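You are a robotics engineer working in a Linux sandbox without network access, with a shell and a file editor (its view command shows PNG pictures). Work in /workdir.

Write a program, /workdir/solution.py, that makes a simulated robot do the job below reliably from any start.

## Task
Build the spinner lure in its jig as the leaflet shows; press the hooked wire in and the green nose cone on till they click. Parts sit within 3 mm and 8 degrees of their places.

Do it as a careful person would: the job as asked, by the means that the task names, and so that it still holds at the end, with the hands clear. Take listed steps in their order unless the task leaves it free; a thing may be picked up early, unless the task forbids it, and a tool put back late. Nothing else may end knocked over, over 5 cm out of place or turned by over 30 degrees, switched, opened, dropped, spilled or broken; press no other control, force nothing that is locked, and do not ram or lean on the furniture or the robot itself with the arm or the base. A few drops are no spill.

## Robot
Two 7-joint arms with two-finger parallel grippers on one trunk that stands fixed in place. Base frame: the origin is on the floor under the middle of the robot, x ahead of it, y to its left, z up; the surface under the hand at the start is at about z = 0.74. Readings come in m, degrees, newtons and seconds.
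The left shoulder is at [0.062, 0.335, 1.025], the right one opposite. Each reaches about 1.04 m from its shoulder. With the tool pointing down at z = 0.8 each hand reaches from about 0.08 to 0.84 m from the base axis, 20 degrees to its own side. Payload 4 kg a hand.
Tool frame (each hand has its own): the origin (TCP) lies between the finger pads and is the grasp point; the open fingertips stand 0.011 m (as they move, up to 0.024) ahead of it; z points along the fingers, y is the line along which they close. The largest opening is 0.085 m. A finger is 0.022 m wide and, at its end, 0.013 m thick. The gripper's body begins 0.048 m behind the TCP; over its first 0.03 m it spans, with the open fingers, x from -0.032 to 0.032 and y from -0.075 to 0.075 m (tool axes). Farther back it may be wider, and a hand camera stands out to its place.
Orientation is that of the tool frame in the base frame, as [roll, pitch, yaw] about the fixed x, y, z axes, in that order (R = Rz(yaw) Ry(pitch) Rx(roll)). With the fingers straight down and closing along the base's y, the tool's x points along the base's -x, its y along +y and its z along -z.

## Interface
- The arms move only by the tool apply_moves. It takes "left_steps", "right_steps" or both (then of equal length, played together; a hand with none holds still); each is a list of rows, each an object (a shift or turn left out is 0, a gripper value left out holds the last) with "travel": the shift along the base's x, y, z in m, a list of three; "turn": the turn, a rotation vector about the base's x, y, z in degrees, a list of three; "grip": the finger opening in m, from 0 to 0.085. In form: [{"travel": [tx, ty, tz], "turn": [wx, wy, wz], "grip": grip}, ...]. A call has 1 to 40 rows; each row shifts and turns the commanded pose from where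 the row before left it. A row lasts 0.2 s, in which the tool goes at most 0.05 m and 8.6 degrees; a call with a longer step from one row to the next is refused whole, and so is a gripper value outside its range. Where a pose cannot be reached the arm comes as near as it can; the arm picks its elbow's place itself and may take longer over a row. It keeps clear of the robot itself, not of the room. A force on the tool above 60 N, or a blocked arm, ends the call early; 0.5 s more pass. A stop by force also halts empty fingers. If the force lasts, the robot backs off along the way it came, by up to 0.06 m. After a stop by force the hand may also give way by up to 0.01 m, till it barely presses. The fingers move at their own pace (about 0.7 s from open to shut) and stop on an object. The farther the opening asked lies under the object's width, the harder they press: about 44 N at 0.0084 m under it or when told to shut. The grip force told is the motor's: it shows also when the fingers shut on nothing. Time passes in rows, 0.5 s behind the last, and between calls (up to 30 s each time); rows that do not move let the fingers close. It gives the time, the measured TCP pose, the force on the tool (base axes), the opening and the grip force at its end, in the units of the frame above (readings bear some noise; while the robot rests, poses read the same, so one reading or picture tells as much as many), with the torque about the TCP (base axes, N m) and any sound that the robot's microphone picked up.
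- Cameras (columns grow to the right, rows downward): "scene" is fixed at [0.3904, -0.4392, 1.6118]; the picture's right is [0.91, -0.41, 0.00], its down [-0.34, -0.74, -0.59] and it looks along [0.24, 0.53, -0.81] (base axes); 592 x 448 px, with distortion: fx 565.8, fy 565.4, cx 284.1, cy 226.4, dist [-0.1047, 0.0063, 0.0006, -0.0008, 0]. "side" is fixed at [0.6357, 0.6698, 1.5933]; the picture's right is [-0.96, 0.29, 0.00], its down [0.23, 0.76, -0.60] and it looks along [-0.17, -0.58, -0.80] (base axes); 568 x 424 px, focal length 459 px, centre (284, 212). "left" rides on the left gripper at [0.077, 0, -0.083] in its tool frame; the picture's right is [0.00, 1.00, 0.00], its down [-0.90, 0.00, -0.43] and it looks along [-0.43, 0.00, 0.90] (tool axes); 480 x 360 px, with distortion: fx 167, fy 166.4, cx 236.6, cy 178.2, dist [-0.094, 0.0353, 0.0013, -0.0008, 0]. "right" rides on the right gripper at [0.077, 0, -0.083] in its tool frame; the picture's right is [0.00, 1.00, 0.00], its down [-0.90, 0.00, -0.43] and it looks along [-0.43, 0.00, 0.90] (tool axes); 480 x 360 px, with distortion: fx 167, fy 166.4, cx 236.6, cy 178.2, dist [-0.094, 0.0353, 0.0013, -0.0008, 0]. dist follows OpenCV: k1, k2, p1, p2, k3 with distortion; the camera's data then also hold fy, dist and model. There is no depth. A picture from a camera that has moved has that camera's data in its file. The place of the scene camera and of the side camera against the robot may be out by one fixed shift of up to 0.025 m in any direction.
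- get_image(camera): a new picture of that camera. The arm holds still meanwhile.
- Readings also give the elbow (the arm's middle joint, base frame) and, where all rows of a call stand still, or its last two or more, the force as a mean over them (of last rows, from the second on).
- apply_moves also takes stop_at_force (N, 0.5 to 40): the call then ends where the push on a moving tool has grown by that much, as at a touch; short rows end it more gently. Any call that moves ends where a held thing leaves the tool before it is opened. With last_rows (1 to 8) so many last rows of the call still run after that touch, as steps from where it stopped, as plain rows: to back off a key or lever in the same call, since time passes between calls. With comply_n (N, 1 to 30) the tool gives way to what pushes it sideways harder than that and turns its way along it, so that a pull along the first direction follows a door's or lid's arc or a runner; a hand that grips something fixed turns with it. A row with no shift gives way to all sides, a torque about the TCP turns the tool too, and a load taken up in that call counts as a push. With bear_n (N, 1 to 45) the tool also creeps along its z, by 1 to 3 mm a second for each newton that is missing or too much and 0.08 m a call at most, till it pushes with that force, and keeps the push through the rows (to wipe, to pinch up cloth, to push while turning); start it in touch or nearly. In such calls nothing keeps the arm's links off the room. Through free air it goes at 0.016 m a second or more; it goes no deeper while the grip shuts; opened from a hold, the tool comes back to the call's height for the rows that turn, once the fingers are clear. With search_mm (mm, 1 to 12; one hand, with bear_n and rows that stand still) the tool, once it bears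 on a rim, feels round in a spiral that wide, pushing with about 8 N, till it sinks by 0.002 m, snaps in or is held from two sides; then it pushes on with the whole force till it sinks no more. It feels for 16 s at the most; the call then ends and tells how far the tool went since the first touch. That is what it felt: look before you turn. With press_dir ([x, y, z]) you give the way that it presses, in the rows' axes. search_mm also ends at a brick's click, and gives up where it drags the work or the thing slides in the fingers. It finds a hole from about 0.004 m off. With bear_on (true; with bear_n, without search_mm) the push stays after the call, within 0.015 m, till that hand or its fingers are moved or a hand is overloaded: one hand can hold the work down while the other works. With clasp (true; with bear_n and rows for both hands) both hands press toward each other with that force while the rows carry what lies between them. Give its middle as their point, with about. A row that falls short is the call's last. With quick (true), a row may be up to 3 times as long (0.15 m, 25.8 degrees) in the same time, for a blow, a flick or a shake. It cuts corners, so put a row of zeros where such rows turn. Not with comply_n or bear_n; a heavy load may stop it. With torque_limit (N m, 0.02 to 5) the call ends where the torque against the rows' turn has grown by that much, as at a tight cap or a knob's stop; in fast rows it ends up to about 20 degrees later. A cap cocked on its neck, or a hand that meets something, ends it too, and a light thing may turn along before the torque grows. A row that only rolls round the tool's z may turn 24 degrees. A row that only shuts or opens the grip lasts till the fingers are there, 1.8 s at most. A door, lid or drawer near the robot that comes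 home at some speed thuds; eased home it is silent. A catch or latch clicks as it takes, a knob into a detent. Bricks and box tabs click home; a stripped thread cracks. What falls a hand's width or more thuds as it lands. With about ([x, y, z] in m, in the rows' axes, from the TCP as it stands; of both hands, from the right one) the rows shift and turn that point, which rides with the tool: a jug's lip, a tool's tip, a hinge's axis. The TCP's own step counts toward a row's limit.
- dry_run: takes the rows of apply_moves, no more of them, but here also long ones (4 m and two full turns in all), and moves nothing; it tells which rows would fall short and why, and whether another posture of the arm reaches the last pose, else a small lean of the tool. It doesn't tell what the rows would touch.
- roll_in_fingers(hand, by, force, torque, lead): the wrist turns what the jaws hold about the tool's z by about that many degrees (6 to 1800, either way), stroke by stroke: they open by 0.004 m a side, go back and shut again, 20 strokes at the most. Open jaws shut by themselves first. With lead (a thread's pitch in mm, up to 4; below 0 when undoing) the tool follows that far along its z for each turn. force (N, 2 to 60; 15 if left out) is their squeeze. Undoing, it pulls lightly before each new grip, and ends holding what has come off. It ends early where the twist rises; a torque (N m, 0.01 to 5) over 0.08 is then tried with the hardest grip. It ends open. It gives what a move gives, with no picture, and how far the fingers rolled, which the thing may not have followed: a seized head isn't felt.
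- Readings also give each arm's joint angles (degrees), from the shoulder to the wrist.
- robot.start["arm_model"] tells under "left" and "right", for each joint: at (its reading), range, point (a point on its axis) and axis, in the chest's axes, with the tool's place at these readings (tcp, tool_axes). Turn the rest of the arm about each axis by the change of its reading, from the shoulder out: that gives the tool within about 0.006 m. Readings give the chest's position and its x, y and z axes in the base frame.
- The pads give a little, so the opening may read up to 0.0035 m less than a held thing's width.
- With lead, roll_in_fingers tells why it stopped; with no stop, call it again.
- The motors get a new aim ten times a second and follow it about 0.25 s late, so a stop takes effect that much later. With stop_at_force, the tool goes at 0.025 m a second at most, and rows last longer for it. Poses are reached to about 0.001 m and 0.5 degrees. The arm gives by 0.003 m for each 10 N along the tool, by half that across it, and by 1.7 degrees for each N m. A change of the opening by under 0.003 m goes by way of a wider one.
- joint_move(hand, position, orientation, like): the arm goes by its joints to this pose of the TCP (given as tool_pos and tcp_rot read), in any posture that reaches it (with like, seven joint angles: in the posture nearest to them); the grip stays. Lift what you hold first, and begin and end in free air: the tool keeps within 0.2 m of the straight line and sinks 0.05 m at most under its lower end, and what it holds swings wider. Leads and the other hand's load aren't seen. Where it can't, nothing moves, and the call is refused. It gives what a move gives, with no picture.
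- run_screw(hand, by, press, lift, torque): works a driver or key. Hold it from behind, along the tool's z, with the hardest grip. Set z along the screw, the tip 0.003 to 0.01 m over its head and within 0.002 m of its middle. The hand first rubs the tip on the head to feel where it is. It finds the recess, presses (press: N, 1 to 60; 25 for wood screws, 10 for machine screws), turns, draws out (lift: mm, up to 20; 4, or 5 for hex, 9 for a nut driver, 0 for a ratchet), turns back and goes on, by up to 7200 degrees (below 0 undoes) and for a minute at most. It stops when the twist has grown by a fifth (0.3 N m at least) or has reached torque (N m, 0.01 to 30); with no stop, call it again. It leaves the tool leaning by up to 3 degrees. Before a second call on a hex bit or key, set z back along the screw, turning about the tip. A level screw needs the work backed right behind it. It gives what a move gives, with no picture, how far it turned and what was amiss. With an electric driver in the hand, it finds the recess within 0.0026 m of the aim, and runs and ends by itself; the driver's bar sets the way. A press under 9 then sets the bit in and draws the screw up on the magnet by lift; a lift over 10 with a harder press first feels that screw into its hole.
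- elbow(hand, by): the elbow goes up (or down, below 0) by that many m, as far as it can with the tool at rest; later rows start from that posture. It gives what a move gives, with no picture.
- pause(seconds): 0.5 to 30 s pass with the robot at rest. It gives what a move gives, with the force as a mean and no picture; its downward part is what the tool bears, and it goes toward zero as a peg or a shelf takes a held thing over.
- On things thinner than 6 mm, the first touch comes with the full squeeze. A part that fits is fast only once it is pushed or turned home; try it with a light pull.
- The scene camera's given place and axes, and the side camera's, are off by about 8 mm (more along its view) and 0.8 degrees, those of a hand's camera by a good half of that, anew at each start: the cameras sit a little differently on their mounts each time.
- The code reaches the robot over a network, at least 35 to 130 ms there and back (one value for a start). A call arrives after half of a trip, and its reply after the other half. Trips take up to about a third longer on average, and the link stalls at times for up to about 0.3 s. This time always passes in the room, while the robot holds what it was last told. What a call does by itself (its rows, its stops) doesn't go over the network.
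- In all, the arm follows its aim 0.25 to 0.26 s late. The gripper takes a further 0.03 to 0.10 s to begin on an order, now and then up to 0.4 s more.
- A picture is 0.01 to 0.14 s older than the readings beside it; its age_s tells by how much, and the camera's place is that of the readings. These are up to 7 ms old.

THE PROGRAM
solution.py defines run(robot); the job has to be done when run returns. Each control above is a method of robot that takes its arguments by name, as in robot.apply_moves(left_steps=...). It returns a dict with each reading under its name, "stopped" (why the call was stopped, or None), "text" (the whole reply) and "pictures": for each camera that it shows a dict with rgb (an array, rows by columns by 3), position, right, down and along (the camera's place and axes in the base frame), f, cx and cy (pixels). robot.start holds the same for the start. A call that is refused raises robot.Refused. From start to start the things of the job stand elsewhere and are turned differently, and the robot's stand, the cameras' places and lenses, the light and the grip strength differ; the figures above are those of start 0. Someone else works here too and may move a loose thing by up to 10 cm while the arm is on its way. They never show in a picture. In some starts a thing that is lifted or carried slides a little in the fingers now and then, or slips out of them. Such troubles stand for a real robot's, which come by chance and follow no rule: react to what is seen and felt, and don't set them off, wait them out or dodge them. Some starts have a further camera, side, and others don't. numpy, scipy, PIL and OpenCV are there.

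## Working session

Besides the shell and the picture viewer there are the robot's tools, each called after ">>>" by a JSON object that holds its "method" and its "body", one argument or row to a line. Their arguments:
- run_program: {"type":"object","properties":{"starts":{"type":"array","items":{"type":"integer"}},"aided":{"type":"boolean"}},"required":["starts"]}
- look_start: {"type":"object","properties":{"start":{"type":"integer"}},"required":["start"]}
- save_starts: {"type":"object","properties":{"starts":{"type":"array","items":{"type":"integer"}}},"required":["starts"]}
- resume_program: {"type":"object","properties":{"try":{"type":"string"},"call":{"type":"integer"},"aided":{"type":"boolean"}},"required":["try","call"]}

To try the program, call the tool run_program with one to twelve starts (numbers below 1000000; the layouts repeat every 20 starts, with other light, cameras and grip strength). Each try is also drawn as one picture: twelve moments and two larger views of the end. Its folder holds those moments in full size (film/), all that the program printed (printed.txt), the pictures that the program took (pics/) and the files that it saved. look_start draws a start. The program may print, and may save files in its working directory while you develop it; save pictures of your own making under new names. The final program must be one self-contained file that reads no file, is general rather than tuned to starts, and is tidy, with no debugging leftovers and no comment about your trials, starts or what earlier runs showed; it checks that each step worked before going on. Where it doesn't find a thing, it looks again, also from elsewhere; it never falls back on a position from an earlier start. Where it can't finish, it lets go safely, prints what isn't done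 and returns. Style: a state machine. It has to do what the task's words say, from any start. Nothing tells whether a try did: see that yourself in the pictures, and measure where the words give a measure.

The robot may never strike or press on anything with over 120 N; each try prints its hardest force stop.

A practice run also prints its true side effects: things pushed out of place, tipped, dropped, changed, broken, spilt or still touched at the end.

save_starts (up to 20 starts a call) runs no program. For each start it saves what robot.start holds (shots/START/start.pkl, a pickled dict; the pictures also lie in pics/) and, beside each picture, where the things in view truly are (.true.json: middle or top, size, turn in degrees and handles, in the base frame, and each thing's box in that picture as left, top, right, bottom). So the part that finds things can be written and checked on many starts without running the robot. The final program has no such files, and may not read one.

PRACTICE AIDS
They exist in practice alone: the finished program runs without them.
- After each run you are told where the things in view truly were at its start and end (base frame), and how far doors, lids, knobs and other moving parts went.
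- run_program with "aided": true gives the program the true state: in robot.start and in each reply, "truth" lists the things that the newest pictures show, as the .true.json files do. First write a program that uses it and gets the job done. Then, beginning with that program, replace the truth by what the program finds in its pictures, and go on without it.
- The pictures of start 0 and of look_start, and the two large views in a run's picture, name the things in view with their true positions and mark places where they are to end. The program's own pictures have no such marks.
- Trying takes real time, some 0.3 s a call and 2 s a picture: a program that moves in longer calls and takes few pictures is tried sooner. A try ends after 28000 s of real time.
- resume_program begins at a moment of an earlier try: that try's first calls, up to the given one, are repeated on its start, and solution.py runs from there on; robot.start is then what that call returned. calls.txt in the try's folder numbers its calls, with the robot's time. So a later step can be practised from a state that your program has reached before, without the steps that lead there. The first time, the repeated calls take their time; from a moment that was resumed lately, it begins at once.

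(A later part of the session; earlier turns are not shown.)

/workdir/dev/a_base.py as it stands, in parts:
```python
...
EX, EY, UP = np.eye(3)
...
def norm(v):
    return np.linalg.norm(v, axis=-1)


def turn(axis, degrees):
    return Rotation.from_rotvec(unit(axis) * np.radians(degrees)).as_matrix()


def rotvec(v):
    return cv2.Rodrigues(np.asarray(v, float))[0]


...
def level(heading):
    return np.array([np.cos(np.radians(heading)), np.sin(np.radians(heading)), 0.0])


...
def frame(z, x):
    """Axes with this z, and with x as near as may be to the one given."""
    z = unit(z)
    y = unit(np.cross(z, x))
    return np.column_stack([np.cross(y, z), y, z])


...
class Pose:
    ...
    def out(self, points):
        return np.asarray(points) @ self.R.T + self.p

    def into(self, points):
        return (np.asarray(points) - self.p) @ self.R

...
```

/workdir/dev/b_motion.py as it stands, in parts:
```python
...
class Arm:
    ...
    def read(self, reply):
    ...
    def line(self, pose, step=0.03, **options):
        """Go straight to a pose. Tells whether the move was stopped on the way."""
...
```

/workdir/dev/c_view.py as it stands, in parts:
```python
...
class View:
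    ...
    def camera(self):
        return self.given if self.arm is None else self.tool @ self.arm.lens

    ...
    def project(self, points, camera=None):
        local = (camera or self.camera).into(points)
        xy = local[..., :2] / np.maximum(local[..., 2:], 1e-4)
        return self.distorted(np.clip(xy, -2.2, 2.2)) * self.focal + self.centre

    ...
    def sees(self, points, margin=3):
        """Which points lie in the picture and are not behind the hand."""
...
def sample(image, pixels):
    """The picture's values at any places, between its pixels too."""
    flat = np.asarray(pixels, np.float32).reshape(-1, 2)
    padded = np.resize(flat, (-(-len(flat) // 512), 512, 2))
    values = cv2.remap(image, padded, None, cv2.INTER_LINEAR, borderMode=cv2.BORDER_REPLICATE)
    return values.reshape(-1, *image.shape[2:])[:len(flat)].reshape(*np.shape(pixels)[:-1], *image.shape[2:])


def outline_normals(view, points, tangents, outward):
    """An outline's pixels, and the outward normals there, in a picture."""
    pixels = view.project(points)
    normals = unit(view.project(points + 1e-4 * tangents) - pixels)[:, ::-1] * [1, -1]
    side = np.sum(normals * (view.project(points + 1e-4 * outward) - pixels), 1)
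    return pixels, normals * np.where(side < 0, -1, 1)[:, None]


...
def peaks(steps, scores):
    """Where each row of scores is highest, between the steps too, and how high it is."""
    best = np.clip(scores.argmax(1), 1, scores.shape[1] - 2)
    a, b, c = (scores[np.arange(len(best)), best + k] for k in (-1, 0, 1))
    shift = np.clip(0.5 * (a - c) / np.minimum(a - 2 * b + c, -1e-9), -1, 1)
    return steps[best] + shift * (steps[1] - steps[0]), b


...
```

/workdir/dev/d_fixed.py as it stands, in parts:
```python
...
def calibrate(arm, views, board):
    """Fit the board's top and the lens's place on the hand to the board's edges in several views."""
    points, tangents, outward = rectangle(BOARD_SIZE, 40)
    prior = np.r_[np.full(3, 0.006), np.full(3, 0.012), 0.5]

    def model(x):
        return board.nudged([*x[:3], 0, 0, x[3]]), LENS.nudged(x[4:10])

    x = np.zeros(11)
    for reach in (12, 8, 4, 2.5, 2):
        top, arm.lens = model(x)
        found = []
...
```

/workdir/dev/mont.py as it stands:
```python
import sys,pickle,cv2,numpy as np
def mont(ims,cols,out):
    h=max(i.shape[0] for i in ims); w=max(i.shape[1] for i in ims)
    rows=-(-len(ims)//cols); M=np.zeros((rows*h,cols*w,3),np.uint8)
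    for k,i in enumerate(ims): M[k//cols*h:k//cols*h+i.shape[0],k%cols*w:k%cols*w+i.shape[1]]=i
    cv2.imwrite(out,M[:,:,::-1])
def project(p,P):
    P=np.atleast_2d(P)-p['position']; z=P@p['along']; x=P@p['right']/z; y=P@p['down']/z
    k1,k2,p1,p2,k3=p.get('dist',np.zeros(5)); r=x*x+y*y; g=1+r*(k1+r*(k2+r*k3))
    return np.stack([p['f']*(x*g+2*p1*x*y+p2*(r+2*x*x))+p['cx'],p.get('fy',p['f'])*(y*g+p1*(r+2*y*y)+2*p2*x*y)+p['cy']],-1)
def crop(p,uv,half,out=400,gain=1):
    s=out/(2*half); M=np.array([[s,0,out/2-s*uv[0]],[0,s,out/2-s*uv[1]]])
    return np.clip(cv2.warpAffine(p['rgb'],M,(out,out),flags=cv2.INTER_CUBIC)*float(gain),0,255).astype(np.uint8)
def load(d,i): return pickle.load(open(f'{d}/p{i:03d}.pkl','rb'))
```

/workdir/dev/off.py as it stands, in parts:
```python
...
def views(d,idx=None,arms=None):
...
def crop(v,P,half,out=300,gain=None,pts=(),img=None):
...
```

View /workdir/v/a.png

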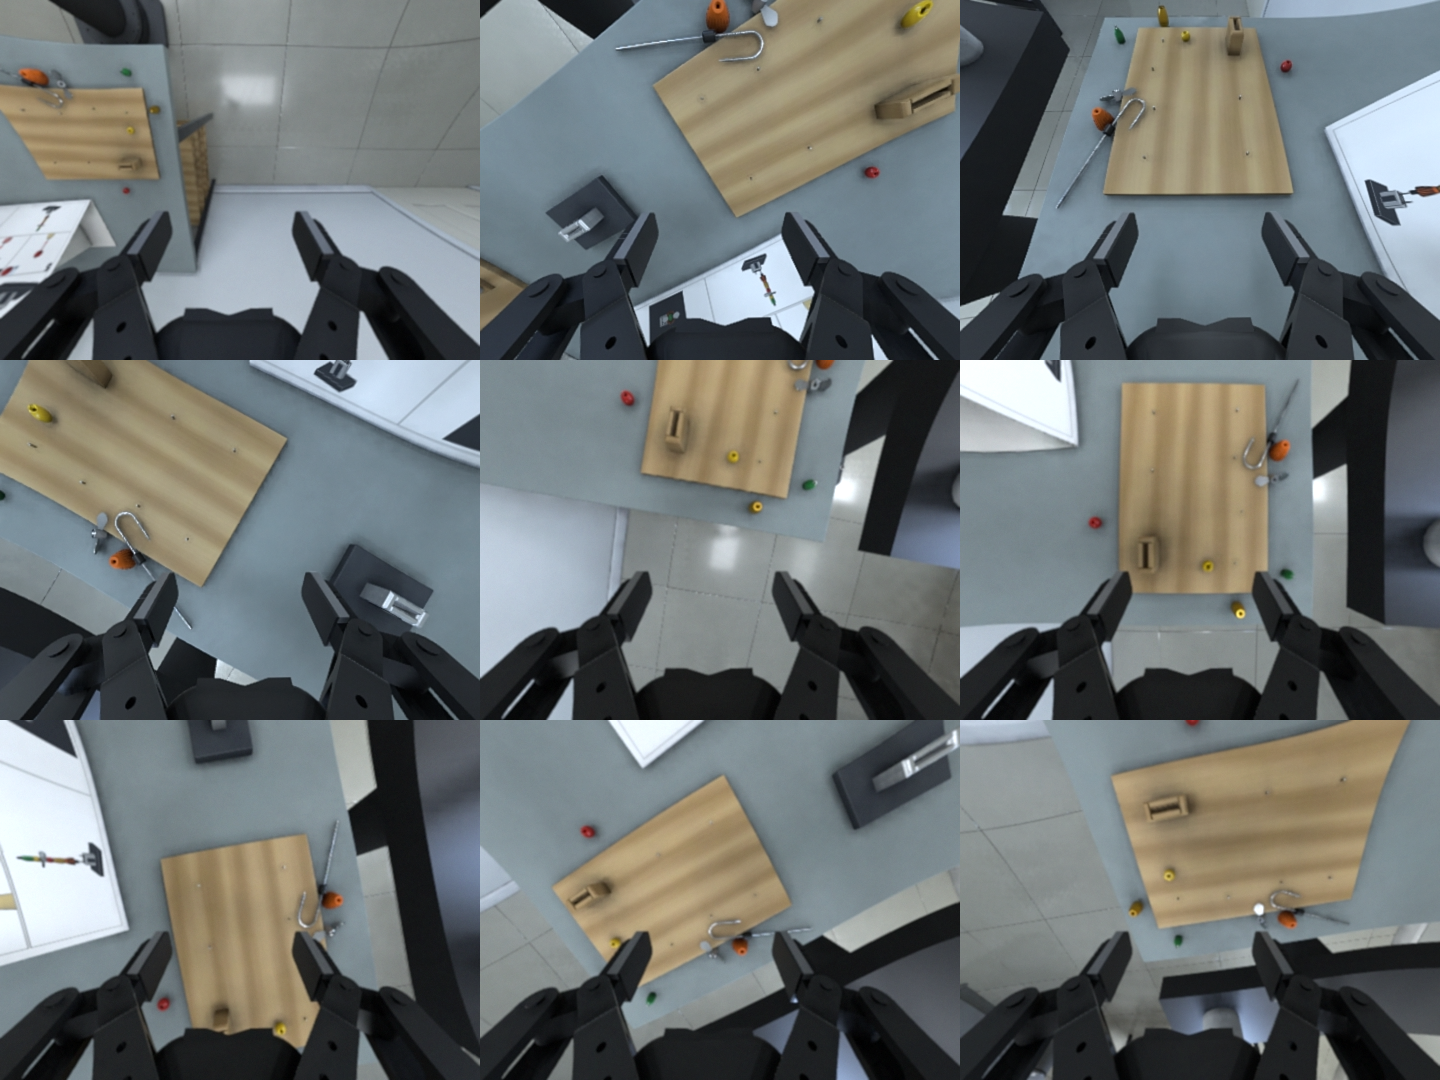

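View /workdir/v/b.png

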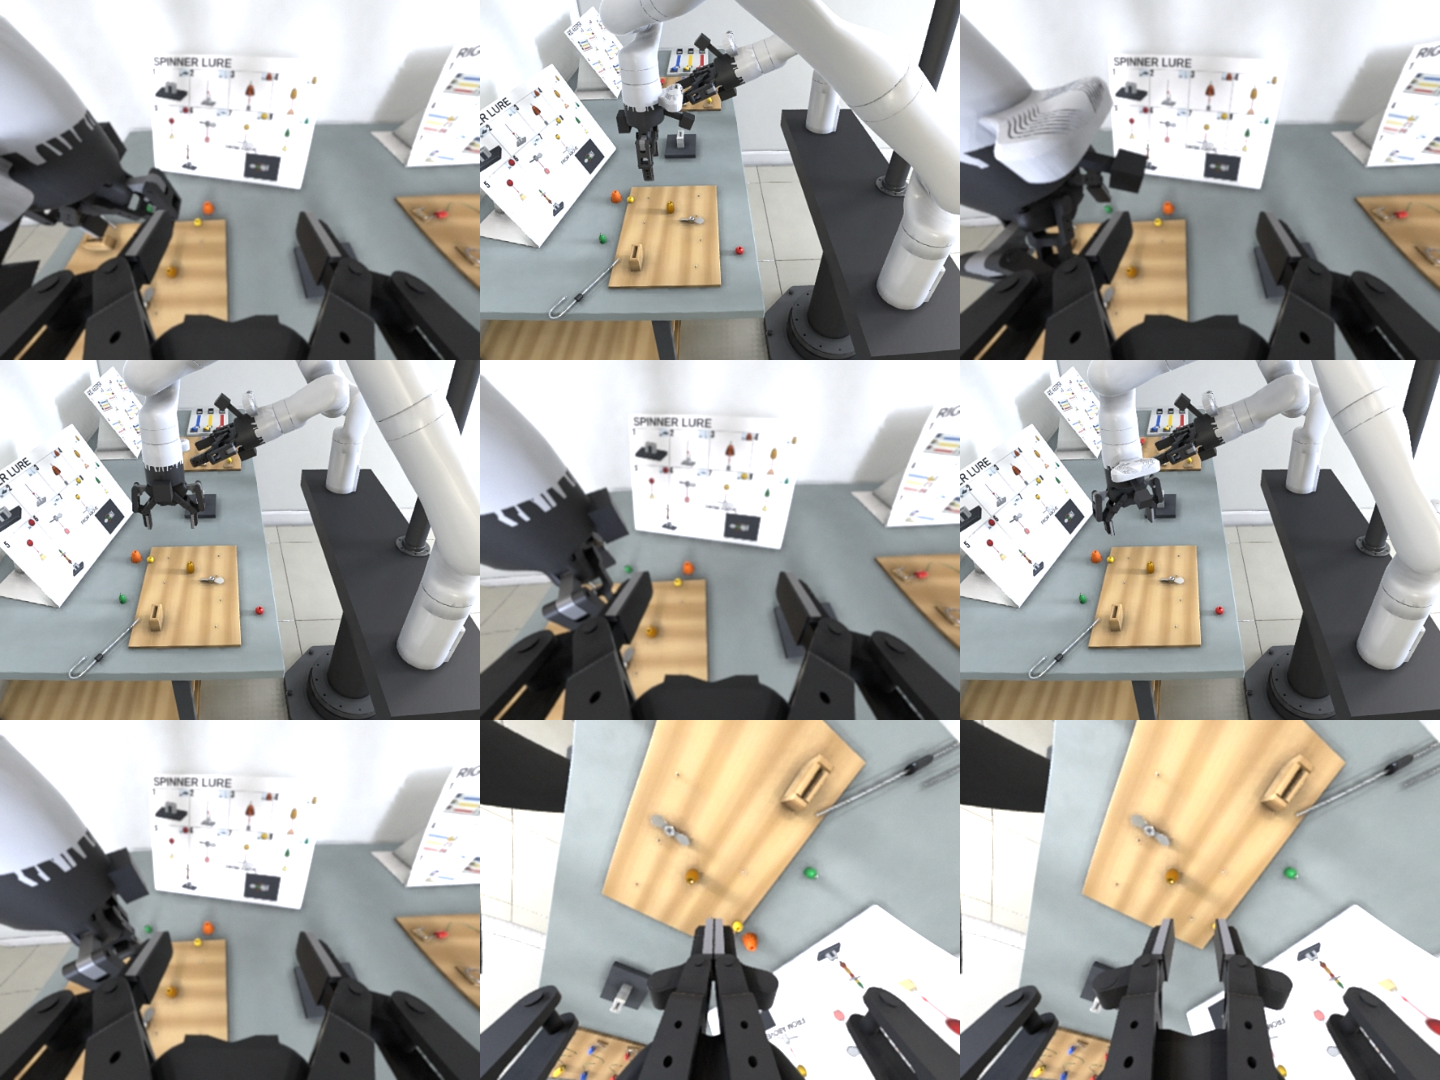

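```bash
cd /workdir/dev; sed -i '1s/.*/import pickle,glob,os,sys,time; sys.path.insert(0,"\/workdir\/dev")/' off.py; cat > /tmp/t.py <<'E'
exec(open('off.py').read())
ims=[]
for run in ('007_start20','007_start22','007_start23'):
    V=views(run)
    for v in V[12:]:
        t=v.truth[v.tag]; ims.append(crop(v,t['centre'],0.032 if 'prop' in v.tag else 0.022,out=250))
mont(ims,6,'../v/a.png')
E
python3 /tmp/t.py
```

```text
(no output)
```

View /workdir/v/a.png

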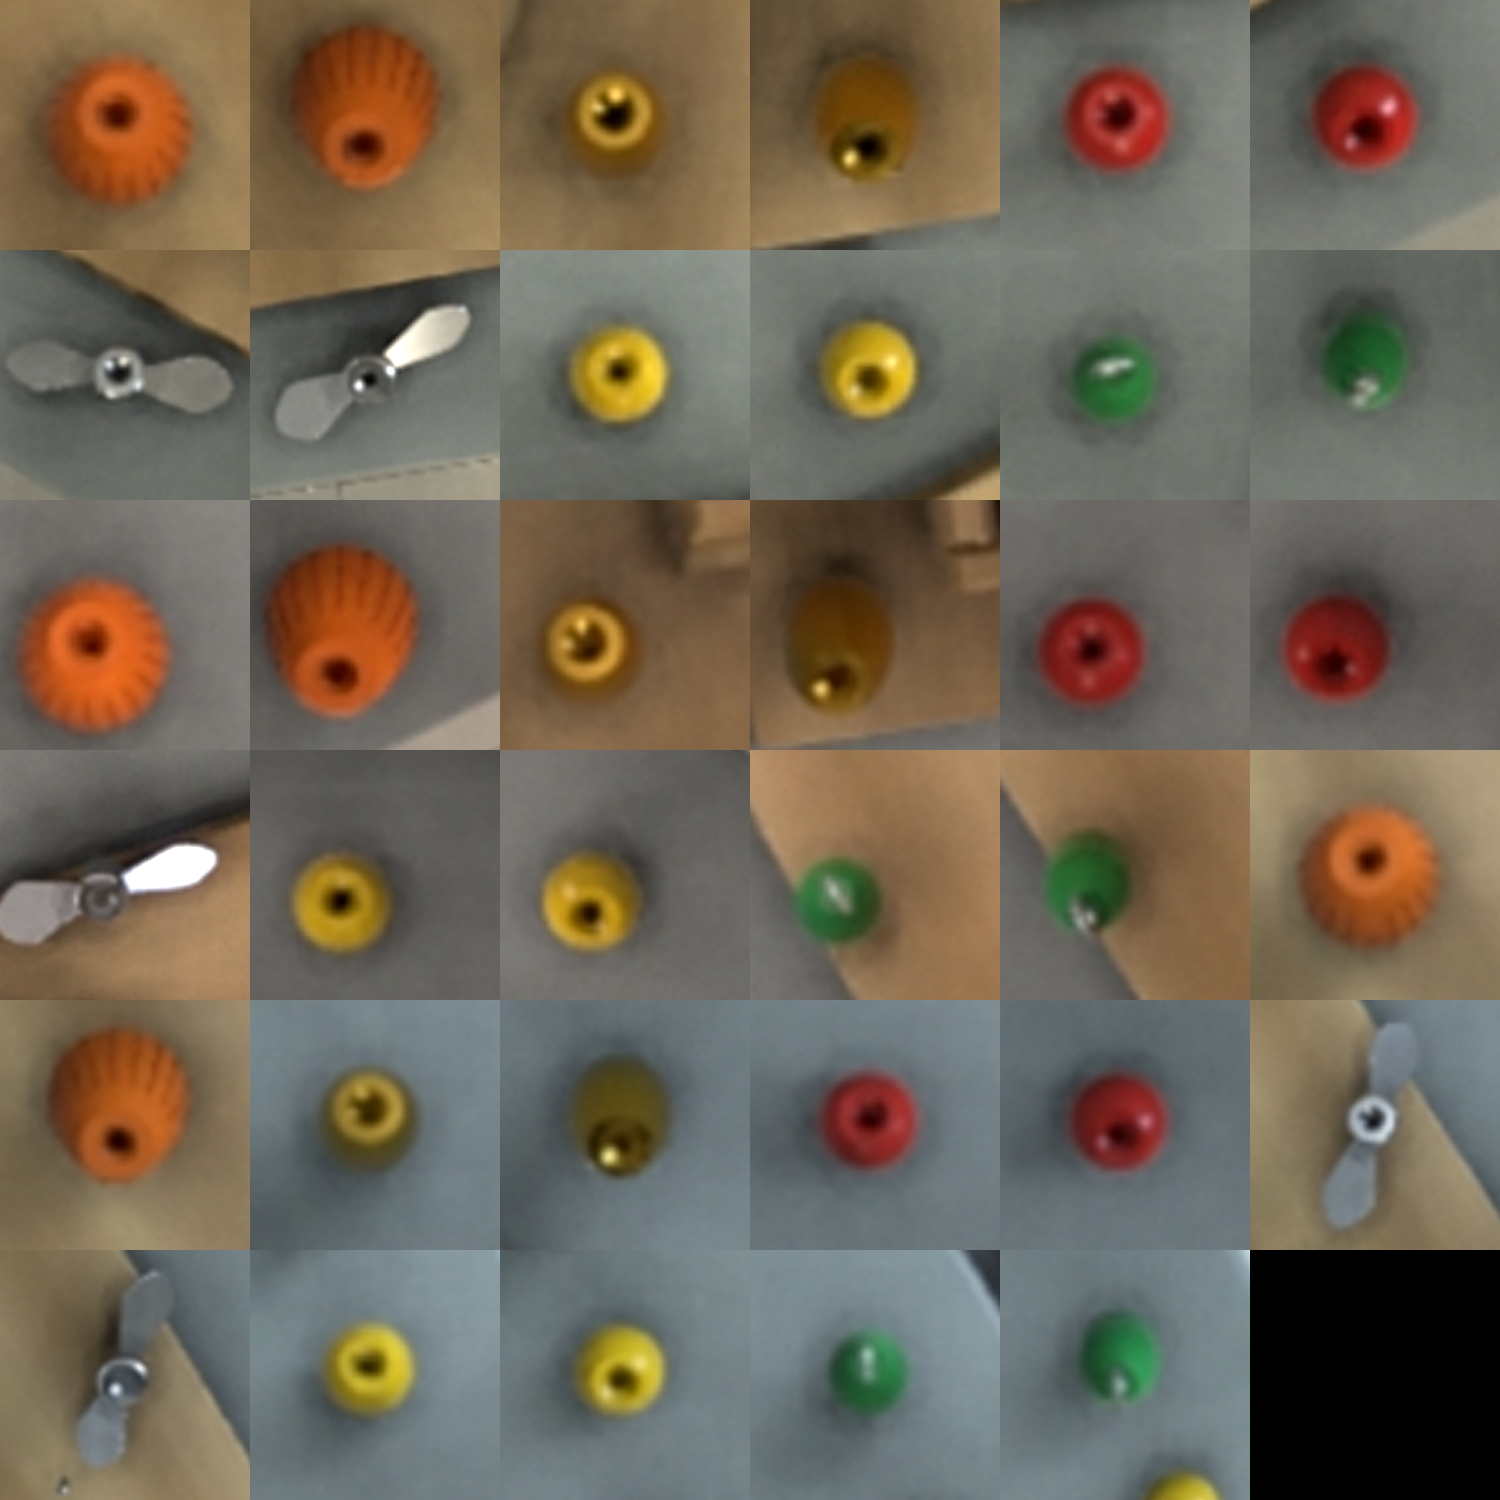

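```bash
cd /workdir/dev; cat > /tmp/t.py <<'E'
exec(open('off.py').read())
ims=[]
for d in sorted(glob.glob('../runs/007*')):
    V=views(os.path.basename(d),idx=[10,11])
    t=V[0].truth['hooked wire']; print(d[-2:],t)
    c=np.array(t['centre'])
    ims.append(crop(V[0],c,0.11,out=400,pts=[c+np.outer([0,.02,.04],level(t['yaw']))]))
mont(ims,4,'../v/a.png')
for k,t in V[0].truth.items(): print(t)
E
python3 /tmp/t.py
```

```text
20 {'name': 'hooked wire', 'centre': [0.404, 0.323, 0.75], 'size': [0.034, 0.012, 0.175], 'yaw': 66.0, 'tilt': 84, 'foot_top_z': [0.734, 0.766]}
22 {'name': 'hooked wire', 'centre': [0.385, 0.015, 0.752], 'size': [0.034, 0.012, 0.175], 'yaw': -145.0, 'tilt': 92, 'foot_top_z': [0.74, 0.764]}
23 {'name': 'hooked wire', 'centre': [0.601, -0.049, 0.749], 'size': [0.034, 0.012, 0.175], 'yaw': 178.0, 'tilt': 86, 'foot_top_z': [0.734, 0.765]}
25 {'name': 'hooked wire', 'centre': [0.515, 0.374, 0.743], 'size': [0.034, 0.012, 0.175], 'yaw': 85.0, 'tilt': 92, 'foot_top_z': [0.73, 0.756]}
27 {'name': 'hooked wire', 'centre': [0.495, 0.349, 0.75], 'size': [0.034, 0.012, 0.175], 'yaw': -174.0, 'tilt': 96, 'foot_top_z': [0.731, 0.769]}
28 {'name': 'hooked wire', 'centre': [0.35, 0.143, 0.747], 'size': [0.034, 0.012, 0.175], 'yaw': -26.0, 'tilt': 94, 'foot_top_z': [0.735, 0.759]}
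29 {'name': 'hooked wire', 'centre': [0.334, 0.235, 0.745], 'size': [0.034, 0.012, 0.175], 'yaw': 171.0, 'tilt': 103, 'foot_top_z': [0.715, 0.776]}
31 {'name': 'hooked wire', 'centre': [0.408, -0.016, 0.748], 'size': [0.034, 0.012, 0.175], 'yaw': 111.0, 'tilt': 86, 'foot_top_z': [0.735, 0.761]}
34 {'name': 'hooked wire', 'centre': [0.282, 0.083, 0.747], 'size': [0.034, 0.012, 0.175], 'yaw': 99.0, 'tilt': 86, 'foot_top_z': [0.732, 0.762]}
36 {'name': 'hooked wire', 'centre': [0.252, 0.052, 0.75], 'size': [0.034, 0.012, 0.175], 'yaw': 105.0, 'tilt': 84, 'foot_top_z': [0.734, 0.765]}
38 {'name': 'hooked wire', 'centre': [0.647, 0.158, 0.743], 'size': [0.034, 0.012, 0.175], 'yaw': 164.0, 'tilt': 92, 'foot_top_z': [0.73, 0.756]}
39 {'name': 'hooked wire', 'centre': [0.315, 0.063, 0.749], 'size': [0.034, 0.012, 0.175], 'yaw': 164.0, 'tilt': 90, 'foot_top_z': [0.735, 0.763]}
{'name': 'lure skirt', 'centre': [0.404, -0.03, 0.753], 'size': [0.027, 0.027, 0.026], 'yaw': 84.0, 'tilt': 0, 'foot_top_z': [0.74, 0.766]}
{'name': 'brass lure body', 'centre': [0.489, 0.201, 0.763], 'size': [0.019, 0.019, 0.028], 'yaw': 36.0, 'tilt': 0, 'foot_top_z': [0.749, 0.777]}
{'name': 'red bead', 'centre': [0.554, 0.159, 0.747], 'size': [0.018, 0.018, 0.015], 'yaw': 45.0, 'tilt': 0, 'foot_top_z': [0.74, 0.755]}
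{'name': 'lure propeller', 'centre': [0.624, 0.205, 0.747], 'size': [0.056, 0.014, 0.014], 'yaw': -1.0, 'tilt': 0, 'foot_top_z': [0.74, 0.754]}
{'name': 'yellow bead', 'centre': [0.425, 0.021, 0.755], 'size': [0.016, 0.016, 0.013], 'yaw': -152.0, 'tilt': 0, 'foot_top_z': [0.749, 0.762]}
{'name': 'hooked wire', 'centre': [0.315, 0.063, 0.749], 'size': [0.034, 0.012, 0.175], 'yaw': 164.0, 'tilt': 90, 'foot_top_z': [0.735, 0.763]}
{'name': 'nose cone', 'centre': [0.256, 0.078, 0.754], 'size': [0.015, 0.015, 0.027], 'yaw': 146.0, 'tilt': 0, 'foot_top_z': [0.74, 0.767]}
{'name': 'lure jig', 'centre': [0.41, -0.215, 0.766], 'size': [0.12, 0.09, 0.052], 'yaw': -90.0, 'tilt': 0, 'foot_top_z': [0.74, 0.792]}
{'name': 'lure parts board', 'centre': [0.42, 0.145, 0.761], 'size': [0.32, 0.22, 0.043], 'yaw': -90.0, 'tilt': 0, 'foot_top_z': [0.74, 0.783]}
{'name': 'lure leaflet', 'centre': [0.765, -0.039, 0.873], 'size': [0.42, 0.193, 0.265], 'yaw': -95.0, 'tilt': 0, 'foot_top_z': [0.74, 1.005]}
{'name': 'red beaded hook', 'centre': [0.509, -0.512, 0.756], 'size': [0.067, 0.033, 0.014], 'yaw': -76.0, 'tilt': 0, 'foot_top_z': [0.749, 0.763]}
{'name': 'blue beaded hook', 'centre': [0.412, -0.526, 0.756], 'size': [0.067, 0.033, 0.014], 'yaw': -96.0, 'tilt': 0, 'foot_top_z': [0.749, 0.763]}
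{'name': 'yellow beaded hook', 'centre': [0.327, -0.508, 0.756], 'size': [0.067, 0.033, 0.014], 'yaw': -82.0, 'tilt': 0, 'foot_top_z': [0.749, 0.763]}
{'name': 'yellow rig braid', 'centre': [0.341, -0.613, 0.75], 'corners': [[0.323, -0.543, 0.756], [0.329, -0.658, 0.75], [0.351, -0.675, 0.757], [0.323, -0.543, 0.756]], 'top_z': 0.757}
{'name': 'blue rig braid', 'centre': [0.421, -0.628, 0.75], 'corners': [[0.4, -0.558, 0.756], [0.416, -0.7, 0.757], [0.416, -0.7, 0.757], [0.4, -0.558, 0.756]], 'top_z': 0.757}
{'name': 'rig parts board', 'centre': [0.42, -0.625, 0.747], 'size': [0.32, 0.28, 0.015], 'yaw': -90.0, 'tilt': 0, 'foot_top_z': [0.74, 0.755]}
{'name': 'red rig braid', 'centre': [0.508, -0.619, 0.75], 'corners': [[0.48, -0.655, 0.75], [0.512, -0.684, 0.757], [0.534, -0.586, 0.75], [0.508, -0.546, 0.756]], 'top_z': 0.757}
{'name': 'yellow lead weight', 'centre': [0.346, -0.697, 0.757], 'size': [0.045, 0.018, 0.016], 'yaw': -104.0, 'tilt': 0, 'foot_top_z': [0.749, 0.765]}
{'name': 'blue lead weight', 'centre': [0.42, -0.722, 0.757], 'size': [0.045, 0.018, 0.016], 'yaw': -80.0, 'tilt': 0, 'foot_top_z': [0.749, 0.765]}
```

View /workdir/v/a.png

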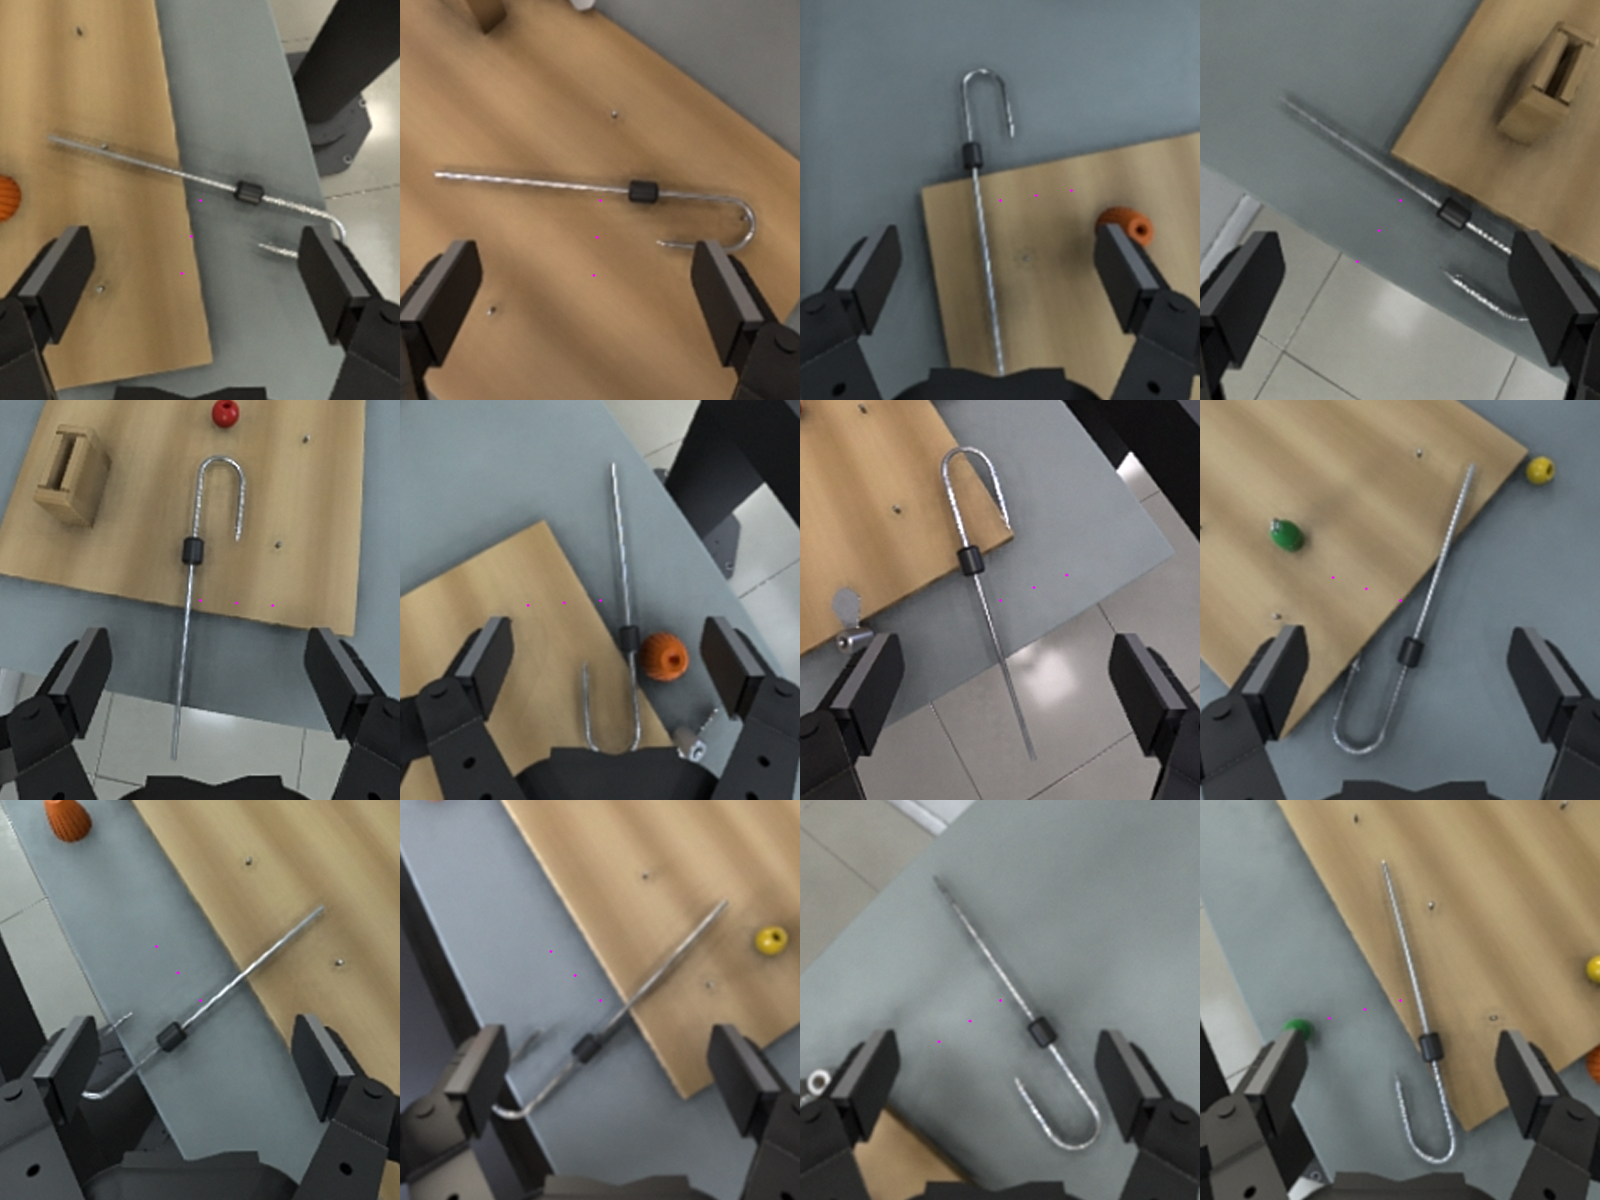

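```bash
cd /workdir/dev; cat >> off.py <<'E'
def data(d):
    "views of a run, with lenses calibrated on the board (cached)"
    V=views(d); p=glob.glob('/workdir/runs/'+d+'*')[0]+'/lens.pkl'
    if os.path.exists(p): C=pickle.load(open(p,'rb'))
    else:
        C={}; t=V[-1].truth['lure parts board']
        for s in ('left','right'):
            W=[v for v in V if v.cam==s and v.tag in('start','rcal','survey')]
            top,mad,x=calibrate(W[0].arm,W,Pose([*t['centre'][:2],.749],turn(UP,t['yaw']+90)))
            C[s]=(W[0].arm.lens.p,W[0].arm.lens.R); print(d,s,'mad %.3f'%mad,np.round(x[:3]*1000,1),np.round(x[4:7]*1000,1),np.round(np.degrees(x[7:10]),2),'%.2f'%x[10])
        pickle.dump(C,open(p,'wb'))
    for v in V:
        if v.arm: v.arm.lens=Pose(*C[v.cam])
    return V
RUNS=[os.path.basename(d) for d in sorted(glob.glob('/workdir/runs/007*'))]
E
sed -i 's/np.full(3, 0.012), 0.5\]/np.full(3, 0.012), 0.1]/' d_fixed.py
cat > /tmp/t.py <<'E'
exec(open('off.py').read())
for d in RUNS: V=data(d)
E
time python3 /tmp/t.py
```

```text
007_start20 left mad 0.065 [-0.3  0.3 -0.8] [-3.4  1.9  3. ] [ 0.18  0.34 -0.12] -0.05
007_start20 right mad 0.071 [ 0.5  0.7 -0.5] [-1.1  2.9  4. ] [-0.18  0.35  0.31] -0.08
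007_start22 left mad 0.072 [ 0.4 -0.4  0.3] [-0.4  5.1  8.3] [-0.23  0.03 -0.25] -0.31
007_start22 right mad 0.058 [-0.1 -0.2 -0.9] [ 6.1  1.  -8.7] [0.29 0.05 0.29] -0.15
007_start23 left mad 0.079 [-0.7  0.3 -0.1] [ 0.6  0.6 -4.2] [-0.33  0.2  -0.08] 0.12
007_start23 right mad 0.066 [-1.   0.7 -0.4] [ 2.3  0.5 10.3] [0.07 0.04 0.16] 0.01
007_start25 left mad 0.085 [-0.1  0.2 -0.3] [-9.3  1.4 12.4] [-0.25  0.6   0.04] -0.15
007_start25 right mad 0.052 [-0.3  0.   0.3] [-7.3  0.3  1. ] [-0.16 -0.33 -0.31] 0.01
007_start27 left mad 0.067 [-0.1  0.1 -0.2] [ 1.6 -2.6 -1.5] [ 0.33 -0.28  0.18] -0.15
007_start27 right mad 0.102 [ 0.9  0.9 -0.1] [-6.8  2.6  3.5] [ 0.06 -0.18  0.46] -0.10
007_start28 left mad 0.066 [-0.3  0.1 -0.8] [-0.8 -3.9 -7.2] [-0.21  0.08 -0.23] -0.16
007_start28 right mad 0.065 [ 0.8  0.5 -0.3] [-2.1  1.4  0. ] [0.41 0.49 0.95] -0.04
007_start29 left mad 0.075 [-0.2  0.3 -0.4] [-1.2 -1.5  4.9] [0.29 0.12 0.16] -0.12
007_start29 right mad 0.077 [-0.   0.3 -1.3] [ 3.3  0.5 -4.9] [ 0.01 -0.72 -0.29] -0.06
007_start31 left mad 0.105 [-0.1 -0.2 -1.9] [-2.  -3.1  2. ] [ 0.4  -0.   -0.34] 0.03
007_start31 right mad 0.063 [ 0.3  0.  -0.4] [ 2.3 -0.5  1.1] [ 0.06 -0.09  0.13] -0.11
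007_start34 left mad 0.082 [-0.1  0.2 -0.6] [-3.2  2.2 -4.9] [-0.23 -0.    0.21] -0.03
007_start34 right mad 0.068 [-0.2  0.2 -1.8] [-0.3  0.3  4.2] [ 0.03 -0.11 -0.34] 0.00
007_start36 left mad 0.092 [-0.1 -0.  -0.8] [-1.7 -3.9 -0.3] [-0.05  0.2   0.04] 0.16
007_start36 right mad 0.045 [-0.7  0.2  1.5] [  2.    4.4 -10.8] [ 0.33  0.04 -0.11] -0.00
007_start38 left mad 0.063 [-0.3 -0.3 -1.2] [0.6 1.7 0.1] [-0.01  0.06 -0.15] 0.05
007_start38 right mad 0.048 [-0.1  0.1  0.2] [  6.7  -1.5 -10.3] [0.11 0.12 0.61] -0.02
007_start39 left mad 0.069 [-0.   0.4 -0.3] [ 4.3  0.7 -4.1] [ 0.53 -0.06 -0.01] 0.02
007_start39 right mad 0.054 [-0.2  0.4  1. ] [ 7.9  0.9 -3.9] [-0.02  0.12 -0.28] 0.00
real	0m8.389s
user	0m8.332s
sys	0m0.241s
```

```bash
cd /workdir/dev; cat > /tmp/t.py <<'E'
exec(open('off.py').read())
def thin(v,k=13):
    im=v.rgb.astype(np.uint8); bg=cv2.medianBlur(im,k).astype(np.float32)
    d=norm(v.rgb-bg)/(bg.mean(-1)+25)
    return (1-np.exp(-(d/0.22)**2)).astype(np.float32)
ims=[]
for d in ('007_start25','007_start38','007_start36','007_start31'):
    V=data(d)
    for v in V[10:12]:
        c=v.truth['hooked wire']['centre']
        ims+= [crop(v,c,.11,400),crop(v,c,.11,400,gain=255,img=thin(v))]
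mont(ims,4,'../v/a.png')
E
time python3 /tmp/t.py
```

```text
real	0m1.367s
user	0m1.345s
sys	0m0.217s
```

View /workdir/v/a.png

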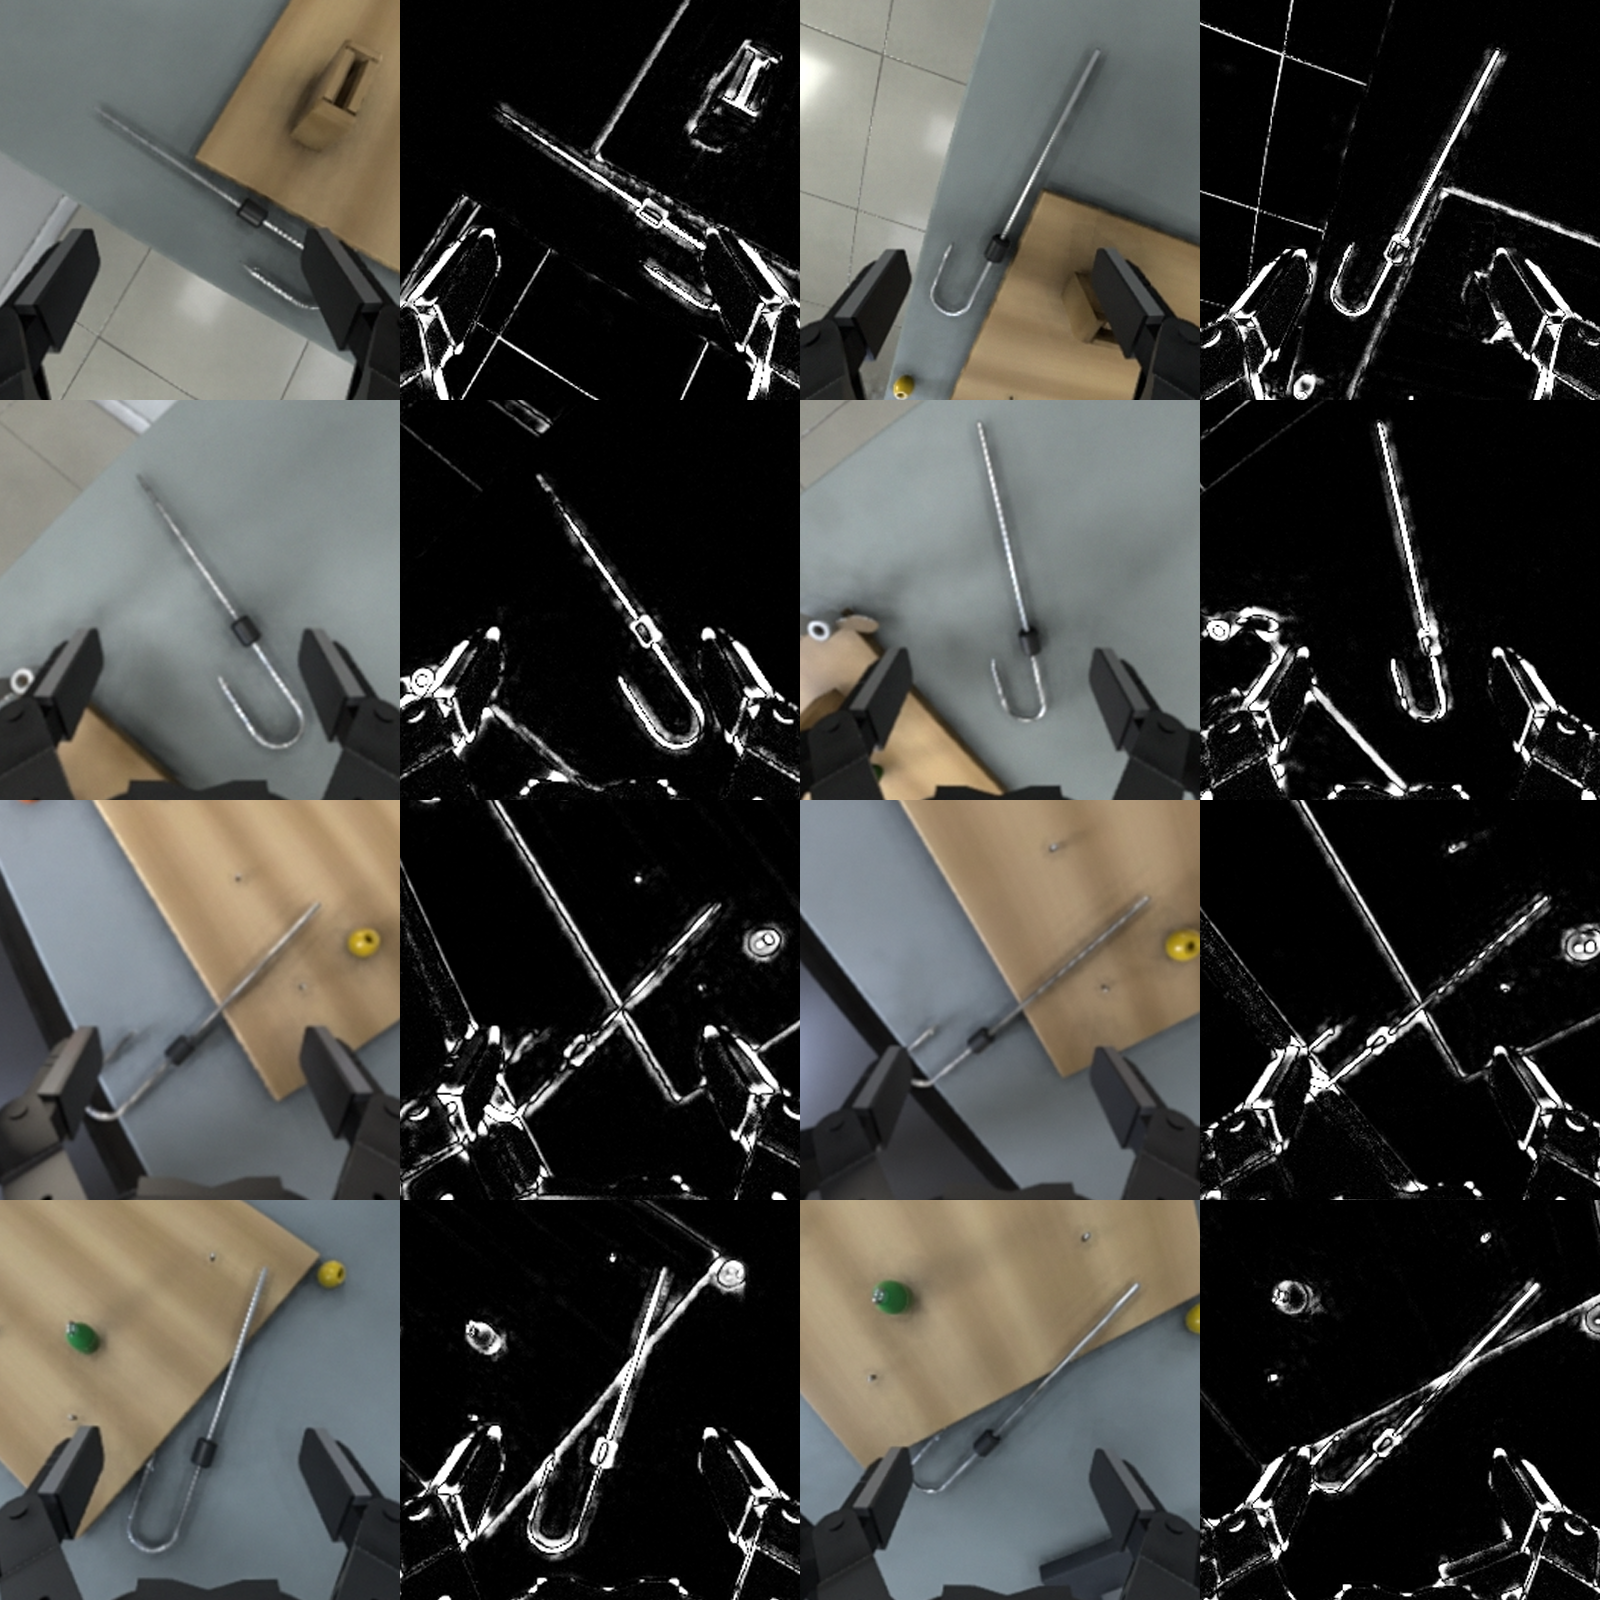

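```bash
cd /workdir/dev; cat > /tmp/t.py <<'E'
exec(open('off.py').read())
def truth_wire(t):
    s=level(t['yaw']); d=level(t['yaw']-90)*np.sin(np.radians(t['tilt']))+UP*np.cos(np.radians(t['tilt']))
    R=frame(d,s); return Pose(np.array(t['centre'])-R@[.011,0,.0875],R)
def sketch(r=.013,rho=.0015,zp=.045,c0=.055,c1=.068,bend=0):
    a=np.radians(np.arange(0,181,15)); P=[];T=[]
    for z in np.r_[np.arange(r+.005,c0-.003,.004),np.arange(c1+.004,.173,.004)]: P.append([0,0,z]);T.append([0,0,1])
    for u in a: P.append([r-r*np.cos(u),0,r+rho-r*np.sin(u)]); T.append([np.sin(u),0,-np.cos(u)])
    for z in np.arange(r+.005,zp,.004): P.append([2*r-bend*(z-r),0,z]);T.append([0,0,1])
    return np.array(P),np.array(T,float)
def tube(v,pix,nrm,half,offs):
    at=pix[:,None]+offs[:,None]*nrm[:,None]; n=nrm[:,None]; h=half[:,None,None]
    sw=n[...,::-1]*[.8,-.8]
    S=lambda p:(sample(v.rgb,p-sw)+sample(v.rgb,p+sw))/2
    core=(S(at-.4*h*n)+S(at+.4*h*n))/2
    a,b=core-S(at-(h+1.1)*n),core-S(at+(h+1.1)*n)
    return np.sqrt(np.clip(np.sum(a*b,-1),0,None))/(core.mean(-1)+25)
ims=[];strips=[]
for d in RUNS:
    V=data(d); t=V[10].truth['hooked wire']; W0=truth_wire(t)
    if np.abs(np.array(V[-1].truth['hooked wire']['centre'])-t['centre']).max()>.002: print('moved')
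    x=np.r_[np.zeros(6),.013,0]
    def pts(x):
        W=W0@Pose(x[:3],rotvec(x[3:6])); P,T=sketch(); 
        P0,_=sketch(); k=P0[:,0]>1e-6
        P=P.copy(); P[:,0]*=x[6]/.013; low=P0[:,2]<.0145; P[low,2]=.0015+(P0[low,2]-.0015)*x[6]/.013
        up=k&~low; P[up,0]-=x[7]*(P0[up,2]-.0145)
        return W,W.out(P),T@W.R.T
    for reach in (6,4,3,2,1.5):
        W,P,T=pts(x); obs=[]
        for v in V:
            dist=norm(P-v.camera.p); k=np.flatnonzero(v.sees(P,4)&(dist<.3))
            if len(k)<5: continue
            pix,n=outline_normals(v,P[k],T[k],T[k]); offs=np.arange(-reach,reach+.01,.5)
            o,s=peaks(offs,tube(v,pix,n,.0015*v.focal[0]/v.camera.into(P[k])[:,2],offs)); g=s>.12
            obs.append((v,k[g],(pix+o[:,None]*n)[g],n[g]))
        def res(x):
            W,P,T=pts(x); return np.concatenate([np.sum((v.project(P[k])-e)*n,1) for v,k,e,n in obs if len(k)])
        x=least_squares(res,x,loss='cauchy',f_scale=max(.4,reach/5),x_scale=1e-3).x
    W,P,T=pts(x); print(d[-2:],np.round(x[:3]*1000,1),np.round(np.degrees(x[3:6]),1),'r %.1f bend %.3f mad %.2f'%(x[6]*1000,x[7],np.median(np.abs(res(x)))))
    v=V[10]; ims.append(crop(v,t['centre'],.11,400,pts=[P]))
    X,Z=np.meshgrid(np.arange(-.012,.038,.000125),np.arange(-.005,.185,.000125),indexing='ij'); G=W.out(np.stack([X,0*X,Z],-1))
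    for v in V[10:11]:
        strips.append((sample(v.rgb,v.project(G)),v.sees(G.reshape(-1,3),1).reshape(X.shape)))
mont(ims,4,'../v/a.png')
M=sum(s/np.median(s)*w[...,None] for s,w in strips)/np.maximum(sum(w for s,w in strips),1)[...,None]
M=np.clip(M*130,0,255).astype(np.uint8).copy()
for z in range(0,181,10): cv2.line(M,(40+z*8,0),(40+z*8,25),(255,0,0)); cv2.putText(M,str(z),(30+z*8,40),0,.4,(255,0,0))
for u in range(-10,36,5): cv2.line(M,(0,96+u*8),(20,96+u*8),(255,0,0)); cv2.putText(M,str(u),(0,96+u*8),0,.4,(255,0,0))
mont([M],1,'../v/b.png')
E
time python3 /tmp/t.py
```

```text
20 [0.4 0.1 2.3] [ 0.1 -0.4  1.8] r 12.9 bend -0.003 mad 0.18
22 [1.1 2.8 1. ] [  0.8  -0.4 -16.6] r 12.9 bend -0.014 mad 0.28
23 [0.2 5.  3.7] [  0.9   0.2 -10.8] r 12.4 bend -0.052 mad 0.21
25 [ 1.8  3.7 -0.2] [  1.6  -0.3 -13.1] r 12.9 bend 0.010 mad 0.27
27 [2.7 1.7 0.9] [ -1.   -1.3 -11.2] r 13.0 bend 0.019 mad 0.29
28 [-0.5  0.8 -0.2] [-0.2  0.   1. ] r 12.9 bend -0.011 mad 0.27
29 [ 6.1  6.7 -0.6] [  2.4  -3.1 -23.4] r 14.2 bend 0.039 mad 0.36
31 [-0.6 -0.3  4.3] [-0.3  0.4  6.8] r 17.7 bend 0.272 mad 0.26
34 [-1.2  1.7  0.9] [ 1.3  0.6 -6.4] r 13.2 bend 0.010 mad 0.45
36 [-1.8 -4.2 -3.8] [-0.8  0.9  7. ] r 13.6 bend 0.127 mad 0.67
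38 [ 1.7  3.7 -0.3] [  0.9  -0.6 -12.3] r 12.9 bend -0.004 mad 0.21
39 [ 2.6  7.7 -0.1] [  0.2  -0.4 -31.8] r 13.7 bend 0.045 mad 0.24
real	0m14.014s
user	0m14.738s
sys	0m1.394s
```

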